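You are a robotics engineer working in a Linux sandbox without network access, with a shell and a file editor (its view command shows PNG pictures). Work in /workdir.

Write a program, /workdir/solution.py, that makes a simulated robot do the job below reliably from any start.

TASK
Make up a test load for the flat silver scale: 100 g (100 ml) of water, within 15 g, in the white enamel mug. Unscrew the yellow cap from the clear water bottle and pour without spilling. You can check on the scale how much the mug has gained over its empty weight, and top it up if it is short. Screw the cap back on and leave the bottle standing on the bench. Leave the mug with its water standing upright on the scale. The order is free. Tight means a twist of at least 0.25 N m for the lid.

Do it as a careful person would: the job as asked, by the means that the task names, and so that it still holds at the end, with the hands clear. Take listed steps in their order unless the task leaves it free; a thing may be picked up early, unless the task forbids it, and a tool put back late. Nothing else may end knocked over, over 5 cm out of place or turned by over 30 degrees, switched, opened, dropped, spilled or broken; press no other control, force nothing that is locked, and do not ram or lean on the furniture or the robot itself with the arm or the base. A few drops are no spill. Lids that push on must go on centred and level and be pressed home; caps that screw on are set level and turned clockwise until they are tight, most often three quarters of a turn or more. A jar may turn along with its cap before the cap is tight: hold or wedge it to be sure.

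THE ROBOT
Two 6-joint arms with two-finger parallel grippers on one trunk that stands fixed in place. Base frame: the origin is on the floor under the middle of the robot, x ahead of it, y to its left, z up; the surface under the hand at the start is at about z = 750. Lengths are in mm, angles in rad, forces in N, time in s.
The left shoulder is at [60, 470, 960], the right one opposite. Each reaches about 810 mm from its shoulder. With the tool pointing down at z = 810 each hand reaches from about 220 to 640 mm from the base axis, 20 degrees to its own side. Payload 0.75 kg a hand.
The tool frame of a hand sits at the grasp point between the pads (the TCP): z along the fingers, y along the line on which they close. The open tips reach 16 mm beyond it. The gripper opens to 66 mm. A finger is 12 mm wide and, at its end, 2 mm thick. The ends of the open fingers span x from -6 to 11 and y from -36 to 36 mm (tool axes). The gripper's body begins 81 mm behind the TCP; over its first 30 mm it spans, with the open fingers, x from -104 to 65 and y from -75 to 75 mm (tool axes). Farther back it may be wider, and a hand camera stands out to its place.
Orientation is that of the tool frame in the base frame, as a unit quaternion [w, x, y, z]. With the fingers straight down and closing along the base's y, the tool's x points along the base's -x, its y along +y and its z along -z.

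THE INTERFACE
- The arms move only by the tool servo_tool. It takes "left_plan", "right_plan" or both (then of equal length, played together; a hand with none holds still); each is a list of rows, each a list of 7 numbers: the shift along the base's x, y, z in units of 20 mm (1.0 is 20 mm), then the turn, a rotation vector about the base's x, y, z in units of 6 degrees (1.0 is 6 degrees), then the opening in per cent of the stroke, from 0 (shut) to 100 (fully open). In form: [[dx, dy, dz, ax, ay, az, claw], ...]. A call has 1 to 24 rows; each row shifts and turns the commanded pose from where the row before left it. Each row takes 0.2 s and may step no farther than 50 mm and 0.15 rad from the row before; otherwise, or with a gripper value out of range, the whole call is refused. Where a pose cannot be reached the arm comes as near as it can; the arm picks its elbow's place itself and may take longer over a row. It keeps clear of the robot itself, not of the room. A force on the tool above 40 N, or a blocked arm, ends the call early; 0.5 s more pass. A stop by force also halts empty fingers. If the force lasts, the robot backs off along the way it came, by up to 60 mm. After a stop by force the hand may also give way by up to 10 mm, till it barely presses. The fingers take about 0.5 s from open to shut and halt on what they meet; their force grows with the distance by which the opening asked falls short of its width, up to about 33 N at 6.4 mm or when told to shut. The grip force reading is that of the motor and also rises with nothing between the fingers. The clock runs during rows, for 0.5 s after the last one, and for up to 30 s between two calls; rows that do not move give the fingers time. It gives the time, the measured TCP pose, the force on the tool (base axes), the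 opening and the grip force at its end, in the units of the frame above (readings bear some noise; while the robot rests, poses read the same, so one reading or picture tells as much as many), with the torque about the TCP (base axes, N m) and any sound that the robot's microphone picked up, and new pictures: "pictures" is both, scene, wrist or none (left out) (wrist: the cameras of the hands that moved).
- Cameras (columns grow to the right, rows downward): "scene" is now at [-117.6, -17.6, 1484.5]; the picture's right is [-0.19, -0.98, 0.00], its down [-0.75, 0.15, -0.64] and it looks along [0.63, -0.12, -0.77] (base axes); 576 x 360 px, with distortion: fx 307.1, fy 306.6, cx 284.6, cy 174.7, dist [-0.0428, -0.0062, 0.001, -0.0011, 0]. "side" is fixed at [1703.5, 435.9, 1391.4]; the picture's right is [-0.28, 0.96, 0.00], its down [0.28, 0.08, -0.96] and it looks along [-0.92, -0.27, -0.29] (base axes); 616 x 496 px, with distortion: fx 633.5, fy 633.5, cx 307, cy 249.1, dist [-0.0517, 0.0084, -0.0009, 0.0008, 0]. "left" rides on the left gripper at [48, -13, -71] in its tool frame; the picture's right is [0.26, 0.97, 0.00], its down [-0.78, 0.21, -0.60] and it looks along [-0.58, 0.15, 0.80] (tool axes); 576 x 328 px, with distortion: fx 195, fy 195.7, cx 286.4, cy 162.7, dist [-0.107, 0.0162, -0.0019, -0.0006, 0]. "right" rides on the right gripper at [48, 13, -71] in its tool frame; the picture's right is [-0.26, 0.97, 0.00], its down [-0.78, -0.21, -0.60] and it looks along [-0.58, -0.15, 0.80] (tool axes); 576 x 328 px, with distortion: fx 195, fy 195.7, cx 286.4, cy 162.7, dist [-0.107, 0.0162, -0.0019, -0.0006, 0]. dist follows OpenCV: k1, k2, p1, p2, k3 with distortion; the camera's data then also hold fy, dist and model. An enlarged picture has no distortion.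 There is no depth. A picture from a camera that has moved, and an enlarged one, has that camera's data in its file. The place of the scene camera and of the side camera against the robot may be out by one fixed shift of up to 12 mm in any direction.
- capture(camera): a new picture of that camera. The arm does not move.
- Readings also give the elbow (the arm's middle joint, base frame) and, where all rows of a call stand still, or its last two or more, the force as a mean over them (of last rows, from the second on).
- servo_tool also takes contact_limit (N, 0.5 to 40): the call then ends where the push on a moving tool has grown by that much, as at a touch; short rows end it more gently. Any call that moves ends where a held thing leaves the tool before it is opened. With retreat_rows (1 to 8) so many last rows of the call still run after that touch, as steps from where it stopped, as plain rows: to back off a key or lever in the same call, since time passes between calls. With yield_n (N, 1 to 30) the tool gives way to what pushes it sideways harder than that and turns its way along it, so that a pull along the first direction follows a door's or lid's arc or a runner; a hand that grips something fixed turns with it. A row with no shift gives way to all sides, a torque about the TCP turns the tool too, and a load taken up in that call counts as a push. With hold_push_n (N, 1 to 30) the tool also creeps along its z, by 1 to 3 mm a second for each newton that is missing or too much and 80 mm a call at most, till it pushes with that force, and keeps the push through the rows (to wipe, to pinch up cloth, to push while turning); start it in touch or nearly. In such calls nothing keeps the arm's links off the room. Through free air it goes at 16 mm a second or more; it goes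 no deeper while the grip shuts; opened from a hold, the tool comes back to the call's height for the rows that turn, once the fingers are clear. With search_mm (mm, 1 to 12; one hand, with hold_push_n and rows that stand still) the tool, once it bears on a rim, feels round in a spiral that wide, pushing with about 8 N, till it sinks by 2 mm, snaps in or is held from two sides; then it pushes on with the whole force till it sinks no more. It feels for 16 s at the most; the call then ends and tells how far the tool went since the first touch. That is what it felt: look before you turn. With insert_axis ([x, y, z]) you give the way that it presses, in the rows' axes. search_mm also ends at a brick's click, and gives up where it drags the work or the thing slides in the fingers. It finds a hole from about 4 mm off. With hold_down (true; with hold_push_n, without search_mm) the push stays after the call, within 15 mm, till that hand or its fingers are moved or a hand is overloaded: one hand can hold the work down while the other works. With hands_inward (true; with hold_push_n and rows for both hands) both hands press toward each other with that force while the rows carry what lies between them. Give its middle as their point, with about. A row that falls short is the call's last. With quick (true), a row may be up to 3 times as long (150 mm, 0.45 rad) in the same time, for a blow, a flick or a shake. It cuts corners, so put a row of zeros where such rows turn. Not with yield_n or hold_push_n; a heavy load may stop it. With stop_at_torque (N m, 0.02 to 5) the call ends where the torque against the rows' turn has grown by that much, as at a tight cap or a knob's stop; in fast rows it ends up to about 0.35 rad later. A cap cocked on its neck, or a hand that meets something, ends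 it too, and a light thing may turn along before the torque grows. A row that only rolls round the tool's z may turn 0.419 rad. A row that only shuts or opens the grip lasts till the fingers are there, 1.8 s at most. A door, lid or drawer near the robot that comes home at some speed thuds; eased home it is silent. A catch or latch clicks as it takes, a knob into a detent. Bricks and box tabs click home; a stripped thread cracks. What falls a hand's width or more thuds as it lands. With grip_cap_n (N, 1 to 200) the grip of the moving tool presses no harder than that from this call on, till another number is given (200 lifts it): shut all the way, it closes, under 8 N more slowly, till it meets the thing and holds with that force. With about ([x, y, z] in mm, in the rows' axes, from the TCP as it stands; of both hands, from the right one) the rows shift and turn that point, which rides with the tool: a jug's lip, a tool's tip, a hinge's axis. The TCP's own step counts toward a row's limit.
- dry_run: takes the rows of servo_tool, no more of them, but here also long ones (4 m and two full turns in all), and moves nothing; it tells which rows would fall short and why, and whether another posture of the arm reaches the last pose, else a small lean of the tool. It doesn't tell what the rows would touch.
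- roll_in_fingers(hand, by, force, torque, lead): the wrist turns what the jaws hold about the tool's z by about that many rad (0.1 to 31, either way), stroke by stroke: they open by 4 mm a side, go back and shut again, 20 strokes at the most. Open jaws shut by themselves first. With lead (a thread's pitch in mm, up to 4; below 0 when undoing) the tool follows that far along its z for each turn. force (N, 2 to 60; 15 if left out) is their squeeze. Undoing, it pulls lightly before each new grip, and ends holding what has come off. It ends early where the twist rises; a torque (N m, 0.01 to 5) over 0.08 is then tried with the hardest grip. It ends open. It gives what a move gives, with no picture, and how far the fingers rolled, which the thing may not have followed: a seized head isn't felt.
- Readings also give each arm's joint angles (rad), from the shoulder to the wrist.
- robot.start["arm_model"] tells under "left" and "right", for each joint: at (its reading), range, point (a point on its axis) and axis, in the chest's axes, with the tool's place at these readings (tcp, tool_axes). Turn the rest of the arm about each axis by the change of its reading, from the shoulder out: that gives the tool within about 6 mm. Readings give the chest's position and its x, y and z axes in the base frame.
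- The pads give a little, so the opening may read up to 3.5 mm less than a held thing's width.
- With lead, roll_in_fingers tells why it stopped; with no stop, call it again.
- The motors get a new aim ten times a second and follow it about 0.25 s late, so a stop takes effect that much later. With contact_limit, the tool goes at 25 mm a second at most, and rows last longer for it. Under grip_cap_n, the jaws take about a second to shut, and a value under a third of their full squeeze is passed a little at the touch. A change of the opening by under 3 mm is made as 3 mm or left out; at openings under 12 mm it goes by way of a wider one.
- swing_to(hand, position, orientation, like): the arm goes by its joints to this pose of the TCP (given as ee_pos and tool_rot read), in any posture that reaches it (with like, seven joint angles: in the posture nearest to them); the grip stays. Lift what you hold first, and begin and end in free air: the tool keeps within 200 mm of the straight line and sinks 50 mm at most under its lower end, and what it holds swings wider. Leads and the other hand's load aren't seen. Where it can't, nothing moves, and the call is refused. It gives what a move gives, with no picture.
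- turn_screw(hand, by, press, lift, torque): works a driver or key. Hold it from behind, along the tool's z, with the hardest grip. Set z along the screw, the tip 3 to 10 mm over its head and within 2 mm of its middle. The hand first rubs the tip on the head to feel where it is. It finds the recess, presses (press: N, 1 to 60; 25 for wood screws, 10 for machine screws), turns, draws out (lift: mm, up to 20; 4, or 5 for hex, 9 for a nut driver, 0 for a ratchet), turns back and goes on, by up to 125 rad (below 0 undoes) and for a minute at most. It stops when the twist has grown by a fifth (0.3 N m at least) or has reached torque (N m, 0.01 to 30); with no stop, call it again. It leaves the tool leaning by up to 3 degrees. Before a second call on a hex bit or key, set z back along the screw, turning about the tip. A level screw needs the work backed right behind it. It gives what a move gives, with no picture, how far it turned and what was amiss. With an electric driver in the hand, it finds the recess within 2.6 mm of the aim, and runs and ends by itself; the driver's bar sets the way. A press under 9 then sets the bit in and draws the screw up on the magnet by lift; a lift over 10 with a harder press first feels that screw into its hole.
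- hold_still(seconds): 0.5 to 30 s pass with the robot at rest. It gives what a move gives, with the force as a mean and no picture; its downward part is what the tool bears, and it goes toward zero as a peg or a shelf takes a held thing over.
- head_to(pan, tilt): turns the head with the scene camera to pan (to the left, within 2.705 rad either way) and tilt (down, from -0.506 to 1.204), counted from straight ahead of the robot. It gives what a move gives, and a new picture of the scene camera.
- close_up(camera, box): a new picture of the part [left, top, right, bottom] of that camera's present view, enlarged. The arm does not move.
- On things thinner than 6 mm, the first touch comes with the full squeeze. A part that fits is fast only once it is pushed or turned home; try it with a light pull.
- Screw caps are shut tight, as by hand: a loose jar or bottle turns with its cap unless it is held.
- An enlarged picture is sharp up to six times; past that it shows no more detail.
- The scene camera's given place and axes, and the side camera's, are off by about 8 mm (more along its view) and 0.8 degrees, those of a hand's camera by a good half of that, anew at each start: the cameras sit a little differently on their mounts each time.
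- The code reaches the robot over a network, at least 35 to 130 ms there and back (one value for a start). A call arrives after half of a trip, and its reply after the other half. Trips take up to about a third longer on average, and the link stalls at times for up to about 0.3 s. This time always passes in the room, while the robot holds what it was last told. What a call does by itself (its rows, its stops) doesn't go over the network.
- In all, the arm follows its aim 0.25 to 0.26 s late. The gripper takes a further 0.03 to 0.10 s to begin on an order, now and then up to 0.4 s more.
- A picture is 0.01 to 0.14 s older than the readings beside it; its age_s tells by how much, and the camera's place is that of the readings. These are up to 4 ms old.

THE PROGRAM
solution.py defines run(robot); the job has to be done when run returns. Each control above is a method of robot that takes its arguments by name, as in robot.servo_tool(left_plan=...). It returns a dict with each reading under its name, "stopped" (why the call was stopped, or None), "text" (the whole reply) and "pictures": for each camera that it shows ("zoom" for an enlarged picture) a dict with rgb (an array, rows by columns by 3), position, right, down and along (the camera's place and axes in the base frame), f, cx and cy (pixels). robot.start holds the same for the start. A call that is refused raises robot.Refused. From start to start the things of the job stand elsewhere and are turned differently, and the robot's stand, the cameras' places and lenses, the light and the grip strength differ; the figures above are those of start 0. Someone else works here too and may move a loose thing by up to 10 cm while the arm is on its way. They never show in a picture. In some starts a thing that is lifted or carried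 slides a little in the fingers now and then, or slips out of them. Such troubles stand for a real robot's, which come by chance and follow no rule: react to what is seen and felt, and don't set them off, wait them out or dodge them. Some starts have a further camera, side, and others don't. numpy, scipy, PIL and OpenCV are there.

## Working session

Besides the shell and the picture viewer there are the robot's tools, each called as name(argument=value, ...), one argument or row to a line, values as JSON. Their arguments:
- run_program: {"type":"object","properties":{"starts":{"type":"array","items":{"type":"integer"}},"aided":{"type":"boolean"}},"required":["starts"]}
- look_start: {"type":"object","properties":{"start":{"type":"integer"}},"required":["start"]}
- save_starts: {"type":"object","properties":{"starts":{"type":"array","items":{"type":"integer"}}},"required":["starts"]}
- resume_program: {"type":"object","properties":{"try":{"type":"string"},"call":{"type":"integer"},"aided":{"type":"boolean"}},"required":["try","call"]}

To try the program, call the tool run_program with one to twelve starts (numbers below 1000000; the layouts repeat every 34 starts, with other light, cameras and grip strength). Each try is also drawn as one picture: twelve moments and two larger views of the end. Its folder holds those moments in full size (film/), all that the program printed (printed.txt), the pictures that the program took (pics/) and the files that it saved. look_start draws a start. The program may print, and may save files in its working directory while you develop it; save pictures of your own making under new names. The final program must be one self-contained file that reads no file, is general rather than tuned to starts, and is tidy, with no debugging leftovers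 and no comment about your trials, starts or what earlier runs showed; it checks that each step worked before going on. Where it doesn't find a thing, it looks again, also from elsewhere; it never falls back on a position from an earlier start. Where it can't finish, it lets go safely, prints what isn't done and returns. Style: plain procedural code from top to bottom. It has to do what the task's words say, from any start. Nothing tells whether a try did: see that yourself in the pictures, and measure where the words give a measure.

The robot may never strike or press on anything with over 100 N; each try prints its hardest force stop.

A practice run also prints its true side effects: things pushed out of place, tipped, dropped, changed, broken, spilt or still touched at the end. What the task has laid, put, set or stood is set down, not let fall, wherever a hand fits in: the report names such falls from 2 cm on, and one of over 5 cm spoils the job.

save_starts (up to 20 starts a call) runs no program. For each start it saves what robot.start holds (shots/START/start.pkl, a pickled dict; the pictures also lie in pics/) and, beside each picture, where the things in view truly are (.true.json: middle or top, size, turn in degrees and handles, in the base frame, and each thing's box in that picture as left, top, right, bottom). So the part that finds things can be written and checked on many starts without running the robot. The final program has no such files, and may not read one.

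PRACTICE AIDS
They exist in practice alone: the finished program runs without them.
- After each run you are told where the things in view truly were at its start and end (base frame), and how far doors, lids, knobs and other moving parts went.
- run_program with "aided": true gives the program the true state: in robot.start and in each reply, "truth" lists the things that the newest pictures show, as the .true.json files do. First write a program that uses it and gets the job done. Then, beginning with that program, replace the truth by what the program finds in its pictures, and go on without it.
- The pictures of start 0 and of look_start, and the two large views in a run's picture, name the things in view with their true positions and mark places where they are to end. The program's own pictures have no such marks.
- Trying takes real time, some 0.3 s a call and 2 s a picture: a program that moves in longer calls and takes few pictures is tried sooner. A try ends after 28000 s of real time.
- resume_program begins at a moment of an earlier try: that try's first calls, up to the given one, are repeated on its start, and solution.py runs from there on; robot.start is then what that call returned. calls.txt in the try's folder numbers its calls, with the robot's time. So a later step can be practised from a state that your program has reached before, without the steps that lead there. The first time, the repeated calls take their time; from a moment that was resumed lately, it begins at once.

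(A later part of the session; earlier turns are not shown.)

```bash
cd /workdir/dev; wc -l p1_core.py p2_see.py p3_plan.py devrun.py; cat p1_core.py
```

```text
  405 p1_core.py
  221 p2_see.py
  221 p3_plan.py
   48 devrun.py
  895 total
"""Weigh out 100 g of water from a screw-cap bottle into a mug on a scale.

The arms first calibrate themselves on the grain of the bench. The mug is set on
the scale, the left hand holds the bottle and pours, and the right hand works the
cap and reads the scale with its camera. Lengths are in mm, angles in rad.
"""
import cv2
import numpy as np
from scipy.optimize import least_squares
from scipy.spatial.transform import Rotation

BENCH = 750.0
UP = np.array([0.0, 0.0, 1.0])
DEG = np.pi / 180
HANDS = ("left", "right")
REAL_JOINTS = [0, 1, 3, 4, 5, 6]
PITCH = 3.0  # of the cap's thread
WRIST = 200.0  # from the TCP back to the middle of the wrist
FRICTION_LAG = np.array([0.0015, 0.016, 0.005, 0.002, 0.003, 0.0005])

ARMS = {}  # per hand: kinematics, friction state and grip order
ERRORS = {}  # per camera: its mount's shift and turn, and before them a hand's six joint offsets
NOW = {}  # the newest readings


class Stuck(Exception):
    """A step that cannot be done."""


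# ---------------------------------------------------------------- kinematics

def turn(vector):
    return Rotation.from_rotvec(vector).as_matrix()


def turn_of(matrix):
    return Rotation.from_matrix(matrix).as_rotvec()


def norm(vector):
    return float(np.linalg.norm(vector))


def at(point, z):
    return np.array([point[0], point[1], z], float)


def heading(yaw):
    return np.array([np.cos(yaw), np.sin(yaw), 0.0])


def tool(yaw, tilt=0.0, roll=0.0):
    """Fingers down, then leant by tilt toward the heading yaw, then rolled."""
    return turn(UP * yaw) @ turn([0, -tilt, 0]) @ np.diag([-1.0, 1, -1]) @ turn(UP * roll)


def set_up_arms(start):
    NOW.clear()
    NOW.update(start)
    ERRORS.update(left=np.zeros(12), right=np.zeros(12), scene=np.zeros(6))
    chest = np.array(start["chest position"])
    for hand in HANDS:
        model = start["arm_model"][hand]
        axes = np.array(model["axis"])[REAL_JOINTS]
        ARMS[hand] = {
            "at": np.array(model["at"])[REAL_JOINTS],
            "range": np.array(model["range"])[REAL_JOINTS],
            "points": np.array(model["point"])[REAL_JOINTS] + chest,
            "axes": axes / np.linalg.norm(axes, axis=1)[:, None],
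            "tcp": np.array(model["tcp"]) + chest,
            "tool": Rotation.from_matrix(np.array(model["tool_axes"]).T).as_matrix(),
            "first picture": start["pictures"][hand],
            "lag": np.zeros(6),
            "grip": 100.0,
        }


def forward(hand, q):
    """The TCP, the tool's axes, the Jacobian and the joints' places at angles q."""
    arm = ARMS[hand]
    R, t, axes, points = np.eye(3), np.zeros(3), [], []
    for axis, point, Q in zip(arm["axes"], arm["points"], turn(arm["axes"] * (q - arm["at"])[:, None])):
        axes.append(R @ axis)
        points.append(R @ point + t)
        t = t + R @ (point - Q @ point)
        R = R @ Q
    p, axes, points = R @ arm["tcp"] + t, np.array(axes), np.array(points)
    return p, R @ arm["tool"], np.vstack([np.cross(axes, p - points).T, axes.T]), points


def inverse(hand, p, R, q):
    """Joint readings near q that truly put the tool at (p, R), or None."""
    arm = ARMS[hand]
    weight = np.array([1, 1, 1, 200, 200, 200.0])
    for _ in range(40):
        here, axes, jacobian, _ = forward(hand, q + ERRORS[hand][:6])
        miss = np.r_[p - here, turn_of(R @ axes.T)] * weight
        if norm(miss) < 0.05:
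            return q
        jacobian = jacobian * weight[:, None]
        step = np.linalg.solve(jacobian.T @ jacobian + 9 * np.eye(6), jacobian.T @ miss)
        q = np.clip(q + step * min(1, 0.4 / np.abs(step).max()), arm["range"][:, 0] + 0.03, arm["range"][:, 1] - 0.03)
    return None


def posture(hand, p, R):
    """Joint readings for a pose, with the elbow up and the forearm rolled least, or None."""
    arm = ARMS[hand]
    way = p - WRIST * R[:, 2] - arm["points"][1]
    if norm(way) > 600:
        return None
    half_bend = np.arccos(norm(way) / 606)
    q = np.array([np.arctan2(way[1], way[0]) * arm["axes"][0, 2],
                  79 * DEG - np.arcsin(way[2] / norm(way)) - half_bend, 11 * DEG + 2 * half_bend, 0, 0, 0])
    _, axes, jacobian, _ = forward(hand, q)
    M = axes.T @ R
    roll = np.arctan(M[1, 2] / (M[0, 2] + 1e-9))
    M = turn(-UP * roll) @ M
    q[3:] = np.array([roll, np.arctan2(M[0, 2], M[2, 2]), np.arctan2(M[1, 0], M[1, 1])])
    q[3:] *= np.sign((jacobian[3:, 3:] * axes[:, [2, 1, 2]]).sum(0))
    return inverse(hand, p, R, q - ERRORS[hand][:6])


def angles(hand):
    return np.array(NOW[hand + "_joint angles"])[REAL_JOINTS]


def pose(hand):
    """Where the tool truly is."""
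    return forward(hand, angles(hand) + ERRORS[hand][:6])[:2]


def bearing(hand, point):
    """The yaw of the line from a shoulder to a point."""
    way = point - ARMS[hand]["points"][1]
    return float(np.arctan2(way[1], way[0]))


def width(hand):
    return NOW[hand + "_grip_width"]


# -------------------------------------------------------------------- motion

def act(control, **arguments):
    reply = control(**arguments)
    NOW.update(reply)
    return reply


def send(robot, hand, steps, **options):
    """Play steps (shift and turn, base axes) as rows. Returns why it was stopped, or None."""
    rows = []
    for step in steps:
        count = int(max(norm(step[:3]) / 48, norm(step[3:]) / 0.14)) + 1
        row = np.r_[step[:3] / 20, step[3:] / (6 * DEG)] / count
        rows += [row.tolist() + [ARMS[hand]["grip"]]] * count
    for first in range(0, len(rows), 24):
        stopped = act(robot.servo_tool, **{hand + "_plan": rows[first:first + 24]}, **options)["stopped"]
        if stopped:
            return stopped
    return None


def follow(robot, hand, path, **options):
    """Lead the joints along a path of readings, each ahead of it by its friction lag."""
    arm = ARMS[hand]
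    last, lag, steps = angles(hand), arm["lag"], []
    p, R = forward(hand, last + lag)[:2]
    gain = 6 * (np.abs(np.array(path) - last).max(0) > 0.0015)
    for q in path:
        lag = np.clip(lag + gain * (q - last), -FRICTION_LAG, FRICTION_LAG)
        next_p, next_R = forward(hand, q + lag)[:2]
        steps.append(np.r_[next_p - p, turn_of(next_R @ R.T)])
        p, R, last = next_p, next_R, q
    stopped = send(robot, hand, steps, **options)
    arm["lag"] = np.clip(lag + last - angles(hand), -FRICTION_LAG, FRICTION_LAG) * (not stopped)
    return stopped


def eased(count):
    """Fractions of a move, one for each row, that start and end gently."""
    even = np.arange(1, count + 1) / count
    return even - 0.6 * np.sin(2 * np.pi * even) / (2 * np.pi)


def trace(hand, poses):
    """The joint readings from here along a list of poses."""
    path, q = [], angles(hand)
    for p, R in poses:
        q = inverse(hand, p, R, q)
        if q is None:
            raise Stuck("the %s hand cannot reach %s" % (hand, np.round(p)))
        path.append(q)
    return path


def line(hand, start, end, fractions):
    """Poses on the straight line between two; the tool also turns along with the arm."""
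    first, last = [turn(-UP * bearing(hand, p)) @ R for p, R in (start, end)]
    spin = turn_of(last @ first.T)
    points = [start[0] + (end[0] - start[0]) * s for s in fractions]
    return [(p, turn(UP * bearing(hand, p)) @ turn(spin * s) @ first) for p, s in zip(points, fractions)]


def move(robot, hand, p, R, speed=120.0):
    """Go straight to a pose; a degree of turn counts as 4 mm. Returns why it was stopped, or None."""
    here, axes = pose(hand)
    count = int(max(norm(p - here), 4 * norm(turn_of(R @ axes.T)) / DEG) / (0.2 * speed)) + 1
    return follow(robot, hand, trace(hand, line(hand, (here, axes), (p, R), eased(count))))


def swing(robot, hand, q, speed=180.0):
    """Go to joint readings q, each joint turning evenly; slower after a stop."""
    for _ in range(3):
        last = angles(hand)
        count = int(max(np.abs(q - last) * [600, 600, 500, 200, 200, 120]) / (0.2 * speed)) + 1
        stopped = follow(robot, hand, [last + (q - last) * s for s in eased(count)])
        if not stopped:
            return
        speed /= 2
    raise Stuck("the %s arm was stopped: %s" % (hand, stopped))


def reach(robot, hand, p, R, speed=120.0, within=3.0):
    """Move to a pose and correct what friction and load leave over; slower after a stop."""
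    stops = 0
    for _ in range(14):
        stopped = move(robot, hand, p, R, speed / 2 ** stops)
        stops += bool(stopped)
        if stops > 2:
            raise Stuck("the %s arm was stopped: %s" % (hand, stopped))
        here, axes = pose(hand)
        miss = max(norm(p - here), 100 * norm(turn_of(R @ axes.T)))
        if miss < within:
            return
    if miss > within + 5:
        raise Stuck("the %s hand did not get to its aim" % hand)


def twist(robot, by, rate=40 * DEG, **options):
    """Roll the right hand alone, clockwise from above, and sink it by the thread's pitch."""
    axis = forward("right", angles("right"))[1][:, 2]
    count = int(abs(by) / (0.2 * rate)) + 1
    step = np.r_[-UP * PITCH / (2 * np.pi), axis] * by / count
    return send(robot, "right", [step] * count, **options)


def grip(robot, hand, opening, **options):
    """Order an opening in mm; returns the one that the fingers came to."""
    ARMS[hand]["grip"] = float(np.clip(opening / 0.66, 0, 100))
    send(robot, hand, [np.zeros(6)] * 2, **options)
    return width(hand)


# ------------------------------------------------------------------- cameras

def view_of(picture, camera, q):
    """A picture with its camera, put right by the calibration; q are a hand's joint readings."""
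    view = {"rgb": picture["rgb"], "picture": picture, "camera": camera, "q": q,
            "place": np.array(picture["position"], float),
            "axes": np.array([picture["right"], picture["down"], picture["along"]], float).T,
            "focal": np.array([picture["f"], picture.get("fy", picture["f"])]),
            "centre": np.array([picture["cx"], picture["cy"]]),
            "dist": np.array(picture.get("dist", np.zeros(5)))}
    error = ERRORS[camera]
    p, R = true_p, true_R = np.zeros(3), np.eye(3)
    if camera in HANDS:
        p, R = forward(camera, q)[:2]
        true_p, true_R = forward(camera, q + error[:6])[:2]
    view["place"] = true_p + true_R @ (R.T @ (view["place"] - p) + error[-6:-3])
    view["axes"] = true_R @ turn(error[-3:]) @ R.T @ view["axes"]
    return view


def look(robot, camera):
    picture = robot.capture(camera=camera)["pictures"][camera]
    return view_of(picture, camera, angles(camera) if camera in HANDS else None)


def project(view, points):
    """Pixels of points; NaN for those that the lens cannot show."""
    d = (np.asarray(points, float) - view["place"]) @ view["axes"]
    depth = np.where(d[..., 2] > 1, d[..., 2], np.nan)
    x, y = d[..., 0] / depth, d[..., 1] / depth
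    r = x * x + y * y
    k = view["dist"]
    gain = np.where(r < (6.0 if view["camera"] in HANDS else 2.0), 1 + k[0] * r + k[1] * r * r, np.nan)
    bent = np.stack([x * gain + 2 * k[2] * x * y + k[3] * (r + 2 * x * x),
                     y * gain + 2 * k[3] * x * y + k[2] * (r + 2 * y * y)], -1)
    return bent * view["focal"] + view["centre"]


def colours(view, points):
    """The picture's colours at a table of points; black where they are out of view."""
    pixels = np.nan_to_num(project(view, points), nan=-9).astype(np.float32)
    return cv2.remap(view["rgb"], pixels, None, cv2.INTER_LINEAR).astype(np.float32)


def lens_at(hand, q):
    """What a hand's camera would see at joint readings q, as a view without a new picture."""
    first = ARMS[hand]["first picture"]
    p, R = forward(hand, q)[:2]
    carry = R @ ARMS[hand]["tool"].T
    moved = {name: carry @ first[name] for name in ("right", "down", "along")}
    return view_of(dict(first, position=p + carry @ (first["position"] - ARMS[hand]["tcp"]), **moved), hand, q)


def look_close(robot, hand, point, radius):
    """An enlarged view of a ball round a point, or None if that is out of view."""
    lens = lens_at(hand, angles(hand))
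    pixels = project(lens, point + radius * np.vstack([lens["axes"].T, -lens["axes"].T]))
    size = np.array(lens["rgb"].shape[1::-1])
    if np.isnan(pixels).any() or (pixels.mean(0) < 0).any() or (pixels.mean(0) > size).any():
        return None
    box = np.r_[np.maximum(pixels.min(0), 0), np.minimum(pixels.max(0) + 1, size)].astype(int)
    return view_of(robot.close_up(camera=hand, box=box.tolist())["pictures"]["zoom"], hand, angles(hand))


def grid(low, high, step, z):
    x, y = np.meshgrid(np.arange(low[0], high[0], step), np.arange(low[1], high[1], step), indexing="ij")
    return np.stack([x, y, np.full_like(x, z)], -1)


# --------------------------------------------------------------- calibration

def grain(view, points):
    """The wood grain that a view shows at a grid of bench points, and where it shows any."""
    rgb = colours(view, points)
    grey = rgb.mean(2)
    wood = (grey > 55) & (rgb[..., 0] > rgb[..., 2] * 1.12) & (rgb[..., 2] > rgb[..., 0] * 0.3)
    wood = cv2.morphologyEx(wood.astype(np.uint8), cv2.MORPH_CLOSE, np.ones((9, 9)))
    sight = view["place"] - points
    wood = cv2.erode(wood, np.ones((5, 5))) * (sight[..., 2] > 0.42 * np.linalg.norm(sight, axis=2))
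    wood = wood.astype(np.float32)
    fine, broad = [cv2.GaussianBlur(np.log(grey + 5) * wood, (0, 0), s) / (cv2.GaussianBlur(wood, (0, 0), s) + 1e-4)
                   for s in (1.2, 6)]
    return (fine - broad) * wood, wood


def match_grain(first, second, points, span, half=16):
    """Pairs of bench points at which two views show the same grain, up to span cells apart."""
    (a, wood_a), (b, wood_b) = first, second
    b = np.pad(b, span)
    step = points[1, 0, 0] - points[0, 0, 0]
    pairs = []
    for i in range(half, a.shape[0] - half, int(48 / step)):
        for j in range(half, a.shape[1] - half, int(48 / step)):
            patch = np.s_[i - half:i + half, j - half:j + half]
            if not wood_a[i, j] or wood_a[patch].mean() < 0.9 or wood_b[patch].mean() < 0.7:
                continue
            fit = cv2.matchTemplate(b[i - half:i + half + 2 * span, j - half:j + half + 2 * span], a[patch],
                                    cv2.TM_CCOEFF_NORMED)
            u, v = np.unravel_index(fit.argmax(), fit.shape)
            if fit[u, v] > 0.5 and min(u, v) > 0 and max(u, v) < 2 * span:
                peak = [(c[0] - c[2]) / (2 * (c[0] + c[2] - 2 * c[1]) - 1e-9)
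                        for c in (fit[u - 1:u + 2, v], fit[u, v - 1:v + 2])]
                pairs.append([points[i, j], points[i, j] + step * np.r_[np.add(peak, [u - span, v - span]), 0]])
    pairs = np.array(pairs)
    if len(pairs) < 8:
        return pairs[:0]
    agree = cv2.findHomography(pairs[:, 0, :2].copy(), pairs[:, 1, :2].copy(), cv2.RANSAC, 1.5 * step)[1][:, 0] > 0
    return pairs[agree] if agree.sum() >= 8 else pairs[:0]


def renewed(views):
    return [view_of(view["picture"], view["camera"], view["q"]) for view in views]


def calibration_misfit(errors, views, owners, rays):
    """How far apart matched rays meet the bench, and how unlikely the errors are."""
    ERRORS.update(zip(("left", "right", "scene"), np.split(errors.copy(), [12, 24])))
    views = renewed(views)
    places = np.array([view["place"] for view in views])[owners]
    ways = np.einsum("nkij,nkj->nki", np.array([view["axes"] for view in views])[owners], rays)
    lengths = (BENCH - places[..., 2]) / ways[..., 2]
    spots = places + ways * lengths[..., None]
    apart = (spots[:, 0, :2] - spots[:, 1, :2]) * (350 / lengths.mean(1))[:, None] ** 2
    usual = [0.025, 0.007, 0.007, 0.045, 0.04, 0.04, 4, 4, 4, 0.006, 0.006, 0.006] * 2 + [8] * 3 + [0.01] * 3
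    return np.r_[apart.ravel(), 2 * errors / usual]


def calibrate(views):
    """Fit joint offsets and camera mounts so that all views agree on the bench's grain."""
    errors = np.r_[ERRORS["left"], ERRORS["right"], ERRORS["scene"]]
    for step, span in ((3.0, 28), (2.0, 10), (1.5, 4)):
        views = renewed(views)
        points = grid((180, -600), (900, 600), step, BENCH)
        grains = [grain(view, points) for view in views]
        owners, rays = [], []
        for i in range(len(views)):
            for j in range(i):
                for pair in match_grain(grains[i], grains[j], points, span):
                    owners.append((i, j))
                    rays.append([(spot - views[k]["place"]) @ views[k]["axes"] for spot, k in zip(pair, (i, j))])
        if len(owners) < 50:
            return False
        owners, rays = np.array(owners), np.array(rays)
        rays /= np.linalg.norm(rays, axis=2)[..., None]
        errors = least_squares(calibration_misfit, errors, args=(views, owners, rays), x_scale="jac",
                               loss="soft_l1", f_scale=step, max_nfev=15).x
        misfit = calibration_misfit(errors, views, owners, rays)
    well_seen = [view["camera"] for k, view in enumerate(views) if (owners == k).sum() > 30]
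    NOW["cal"] = (np.median(np.abs(misfit)), np.bincount(owners.ravel()))
    return np.median(np.abs(misfit)) < 1.0 and min(well_seen.count(hand) for hand in HANDS) >= 5
```

```bash
cd /workdir/dev; cat p2_see.py
```

```text
# ------------------------------------------------------- finding the things

WORK_AREA = (np.array([160.0, -560.0]), np.array([800.0, 520.0]))
CAP_Z = BENCH + 210  # middle of the cap on the standing bottle
RING_Z = BENCH + 200  # the yellow ring that stays on its neck
RING_RADIUS = 15.8
MUG_RADIUS = 43.0
MUG_HEIGHT = 78.0  # to the middle of its dark rim
PAN_Z = BENCH + 18
PAN = np.array([18.0, 0.0, 0.0])  # places on the scale, from its middle
DISPLAY = np.array([-86.0, 2.0, 0.0])
BUTTON = np.array([-86.0, -55.0, 0.0])
FONT = """
...+###+.......+##+......#####+.....+####.........###...+#######+....+####+...#########....#####+.....+###+..............
..#######....+####+.....#######+...#######+......+###...+#######+...+######+..#########...#######+...#######.............
.+##+..##+..+#####+....###+..###..###+.+###.....+####...+##.........##+..###........+##..###...###..###...##+............
.###...###..+#..##+....##+...+##..##+...+##.....##+##...+##........+##..............##+..###...+##..##+...+##...+###..##.
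.##+...+##......##+..........+##........+##....+#+.##...###........##+.............+##...###...+##..##+...+##..+#####+##+
.##+...+##......##+..........###.......+##+....##..##...########...##++###+........##.....##+.+##+..##+...+##+.###..+###+
.##+...+##......##+.........###......####+....##...##...#########..########+......###......#####+...###...###++##+...+##+
.##+...+##......##+.......+###.......#####...+#+...##...+##...###..###+..###.....+##+.....###+###+..+########++##....+##+
.##+...+##......##+......+###...........###..##....##..........##+.###....##+....###.....###...+##...+####+##++##.....##+
.###...+##......##+.....+###.............##++##########........##+.###....##+....##+.....##+....##+........##.+##.....##+
.###...###......##+.....###.......##+....##++##########.+++...+##+.+##....##+...+##......##+....##+.......+##.+##+...+##+
.+##+..##+......##+....###+.......###...###........##...###...###...##+..###....###......###...+##+.###..+##+..###...###+
..#######...+#########.#########+.+########........##...+#######+...+######+....###......+########...#######...+########+
...#####....+########+.#########+...#####+.........##....+#####+.....+####+.....###.......+#####+.....####+.....+###..##+
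.....................................................................................................................+##+
...............................................................................................................###...###.
...............................................................................................................+###+###+.
................................................................................................................+#####+..
"""  # the display's signs, 1 mm to a character


def circle(radius, z=0.0, count=60):
    angle = np.arange(count) * 2 * np.pi / count
    return np.c_[radius * np.cos(angle), radius * np.sin(angle), np.full(count, z)]


LEVEL = np.eye(3)[:2]
LOOSE_CAP = np.vstack([circle(13.7, 6), circle(15.1, 4.5), circle(15.1, -7)])
CAP_SHAPE = np.vstack([LOOSE_CAP, circle(15.1, -14)])  # with the ring under it


def warmth(rgb):
    """Under 0.1 on enamel and steel, about 0.25 on wood and 0.7 on the cap."""
    return (rgb[..., 0] - rgb[..., 2]) / (rgb[..., 0] + rgb[..., 2] + 10)


def is_yellow(rgb):
    return (warmth(rgb) > 0.47) & (rgb[..., 1] > 0.5 * rgb[..., 0])


def mean_over(image, offsets, step):
    """For each cell of a grid, the mean of an image over these offsets from it."""
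    cells = np.round(offsets[:, :2] / step).astype(int)
    reach_ = np.abs(cells).max()
    kernel = np.zeros((2 * reach_ + 1,) * 2, np.float32)
    np.add.at(kernel, tuple((cells + reach_).T), 1 / len(cells))
    return cv2.filter2D(image.astype(np.float32), -1, kernel, borderType=cv2.BORDER_CONSTANT)


def best_of(score, points):
    cell = np.unravel_index(score.argmax(), score.shape)
    return points[cell], float(score[cell])


def find_cap(views, area=WORK_AREA):
    """Where the views agree on a yellow disc at the height of the cap, and how well."""
    points = grid(area[0] - 40, area[1] + 40, 2.0, CAP_Z - 3)
    inner, outer = np.vstack([circle(4), circle(10)]), circle(34)
    score = np.zeros(points.shape[:2])
    for view in views:
        rgb = colours(view, points)
        yellow = is_yellow(rgb)
        inside = mean_over(yellow, inner, 2.0)
        clear = mean_over(rgb.max(2) > 60, inner, 2.0) > 0.9
        score += clear * (inside - mean_over(yellow, outer, 2.0) - 0.6 * (inside < 0.2))
    best = (None, 0.0)
    for _ in range(6):
        spot = at(best_of(score, points)[0], CAP_Z)
        score[np.linalg.norm(points - spot, axis=2) < 35] = -9
        fits = [fit_yellow(view, spot, CAP_SHAPE, LEVEL) for view in views]
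        fits = [(point, share - 0.5) for point, share in fits if share > 0.5 and norm(point - spot) < 12]
        strength = sum(share for _, share in fits)
        if strength > best[1]:
            best = (sum(point * share for point, share in fits) / strength, strength)
    return best


def fit_yellow(view, point, shape, free):
    """Shift a yellow shape along the free axes to its outline in a view; also gives the share that fits."""
    yellow = cv2.morphologyEx(is_yellow(view["rgb"].astype(np.float32)).astype(np.uint8), cv2.MORPH_OPEN, np.ones((3, 3)))
    ways = circle(1, count=48)[:, :2].T
    for margin in (14, 6, 3):
        outline = project(view, point + shape)
        if np.isnan(outline).any():
            return point, 0.0
        per_mm = view["focal"][0] / ((point - view["place"]) @ view["axes"][:, 2])
        limit = (outline @ ways).max(0) + margin * per_mm
        extents = np.argwhere(yellow)[:, ::-1] @ ways
        extents = extents[(extents < limit).all(1)]
        if len(extents) < 30:
            return point, 0.0
        seen = extents.max(0) + 0.5
        used = seen < limit - 2
        if used.sum() < 12:
            continue
        fit = least_squares(lambda x: ((project(view, point + x @ free + shape) @ ways).max(0) - seen)[used] / per_mm,
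                            np.zeros(len(free)), loss="cauchy", f_scale=margin / 8)
        point = point + fit.x @ free
    misses = ((project(view, point + shape) @ ways).max(0) - seen) / per_mm
    return point, float((np.abs(misses) < 1.0).mean())


def find_mug(views, z, area=WORK_AREA):
    """Where the views show the mug's dark rim at height z, and how well."""
    points = grid(area[0] - 60, area[1] + 60, 1.5, z)
    rim = circle(MUG_RADIUS - 0.5, count=180)
    score = np.zeros(points.shape[:2])
    for view in views:
        grey = np.log(colours(view, points).mean(2) + 10)
        closed = cv2.morphologyEx(grey, cv2.MORPH_CLOSE, cv2.getStructuringElement(cv2.MORPH_ELLIPSE, (9, 9)))
        line = np.clip((closed - grey) / 0.4, 0, 1) * (closed > np.log(60))
        beside = np.maximum(mean_over(line, rim * 0.8, 1.5), mean_over(line, rim * 1.2, 1.5))
        score += np.maximum(mean_over(line, rim, 1.5) - beside, 0) ** 2
    spot, strength = best_of(score, points)
    return spot, strength ** 0.5


def fit_rim(view, point):
    """Shift the mug's rim, level, on to its dark line in a view; also gives the share that fits."""
    ways = circle(1, count=72)
    for span in (12, 6):
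        radii = MUG_RADIUS + np.arange(-span, span, 0.25)
        grey = cv2.GaussianBlur(colours(view, point + ways[:, None] * radii[:, None]).mean(2), (11, 1), 3)
        clear = (np.minimum(grey[:, 0], grey[:, -1]) > 1.3 * grey.min(1)) & (grey.min(1) > 3)
        spots = (point + ways * radii[grey.argmin(1), None])[clear, :2]
        if len(spots) < 20:
            return point, 0.0
        fit = least_squares(lambda x: np.linalg.norm(spots - x[:2], axis=1) - x[2], [*point[:2], MUG_RADIUS],
                            loss="cauchy")
        point = at(fit.x, point[2])
    return point, float((np.abs(fit.fun) < 1.5).sum() / len(ways) * (abs(fit.x[2] - MUG_RADIUS) < 2.5))


def find_scale(views, area=WORK_AREA):
    """The middle of the scale's top, its yaw and how well its grey outline and dark button show."""
    points = grid(area[0] - 130, area[1] + 130, 2.0, PAN_Z)
    steps, darks, weights = np.zeros((2,) + points.shape[:2]), 0, 0
    for view in views:
        rgb = colours(view, points)
        grey = rgb.mean(2)
        sight = view["place"] - points
        clear = cv2.morphologyEx((grey > 45).astype(np.uint8), cv2.MORPH_CLOSE, np.ones((13, 13)))
        weight = cv2.erode(clear, np.ones((7, 7))) * np.clip(sight[..., 2] / np.linalg.norm(sight, axis=2), 0, 1) ** 2
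        steps += np.clip(np.gradient(cv2.GaussianBlur(warmth(rgb), (0, 0), 1.2)), -0.03, 0.03) / 0.03 * weight
        darks += np.clip(1 - grey / (mean_over(grey, circle(14), 2.0) + 1), 0, 0.4) / 0.4 * weight
        weights += weight
    steps, darks = steps / (weights + 0.15), darks / (weights + 0.15)
    along = np.linspace(-1, 1, 60)
    ends, sides = np.c_[np.full(60, 110), 70 * along, 0 * along], np.c_[95 * along, np.full(60, 85), 0 * along]
    best = (None, 0.0, -1.0)
    for yaw in np.arange(-30, 31, 2) * DEG:
        R = turn(UP * yaw)
        score = mean_over(darks, (BUTTON + circle(5)) @ R.T, 2.0)
        for edge, normal in ((ends, R[:2, 0]), (sides, R[:2, 1])):
            across = np.tensordot(normal, steps, 1)
            score += mean_over(across, edge @ R.T, 2.0) - mean_over(across, -edge @ R.T, 2.0)
        spot, strength = best_of(score, points)
        if strength > best[2]:
            best = (spot, yaw, strength)
    return best



def fit_ring(view, point):
    """Shift the yellow ring of the open neck, level, on to its outer edge in a view; also gives the share that fits."""
    ways = circle(1, count=72)
    cells = grid(point[:2] - 45, point[:2] + 45, 0.5, point[2])
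    yellow = is_yellow(colours(view, cells))
    point = best_of(mean_over(yellow, circle(RING_RADIUS - 0.8), 0.5) - mean_over(yellow, circle(10), 0.5), cells)[0]
    radii = RING_RADIUS + np.arange(-3, 3, 0.1)
    for _ in range(2):
        yellow = is_yellow(colours(view, point + ways[:, None] * radii[:, None])).astype(np.uint8)
        yellow = cv2.morphologyEx(yellow, cv2.MORPH_OPEN, np.ones((1, 7)))
        clear = yellow.any(1) & (yellow[:, -1] == 0)
        spots = (point + ways * radii[::-1][yellow[:, ::-1].argmax(1), None])[clear, :2]
        if len(spots) < 15:
            return point, 0.0
        fit = least_squares(lambda x: np.linalg.norm(spots - x, axis=1) - RING_RADIUS, point[:2], loss="cauchy", f_scale=0.3)
        point = at(fit.x, point[2])
    return point, float((np.abs(fit.fun) < 0.5).sum() / len(ways))


def is_wood(rgb):
    return (warmth(rgb) > 0.14) & ~is_yellow(rgb)


def read_display(view, scale, yaw):
    """The grams that the scale shows in a view, or None."""
    if view is None:
        return None
    cells = grid((-36, -64), (36, 64), 0.5, 0)[::-1, ::-1] + DISPLAY
    ink = -cv2.GaussianBlur(colours(view, scale + cells @ turn(UP * yaw).T).mean(2), (0, 0), 0.8)
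    font = np.array([[".+#".index(mark) for mark in row] for row in FONT.split()], np.float32)
    fits = [cv2.matchTemplate(ink, sign, cv2.TM_CCOEFF_NORMED)
            for sign in np.hsplit(cv2.GaussianBlur(cv2.resize(font, None, fx=2, fy=2), (0, 0), 0.8), 11)]
    digits = np.array([cv2.dilate(fit, np.ones((7, 5))) for fit in fits[:10]])
    places = [np.roll(digits, shift, axis=2) for shift in (34, 57, 79)]
    row, column = np.unravel_index((2 * fits[10] + places[0].max(0)).argmax(), fits[10].shape)
    text = ""
    for place in places:
        second, best = np.sort(place[:, row, column])[-2:]
        if best < 0.55:
            break
        if best < 0.75 or best - second < 0.03:
            return None
        text = str(place[:, row, column].argmax()) + text
    return int(text) if text and fits[10][row, column] > 0.7 else None
```

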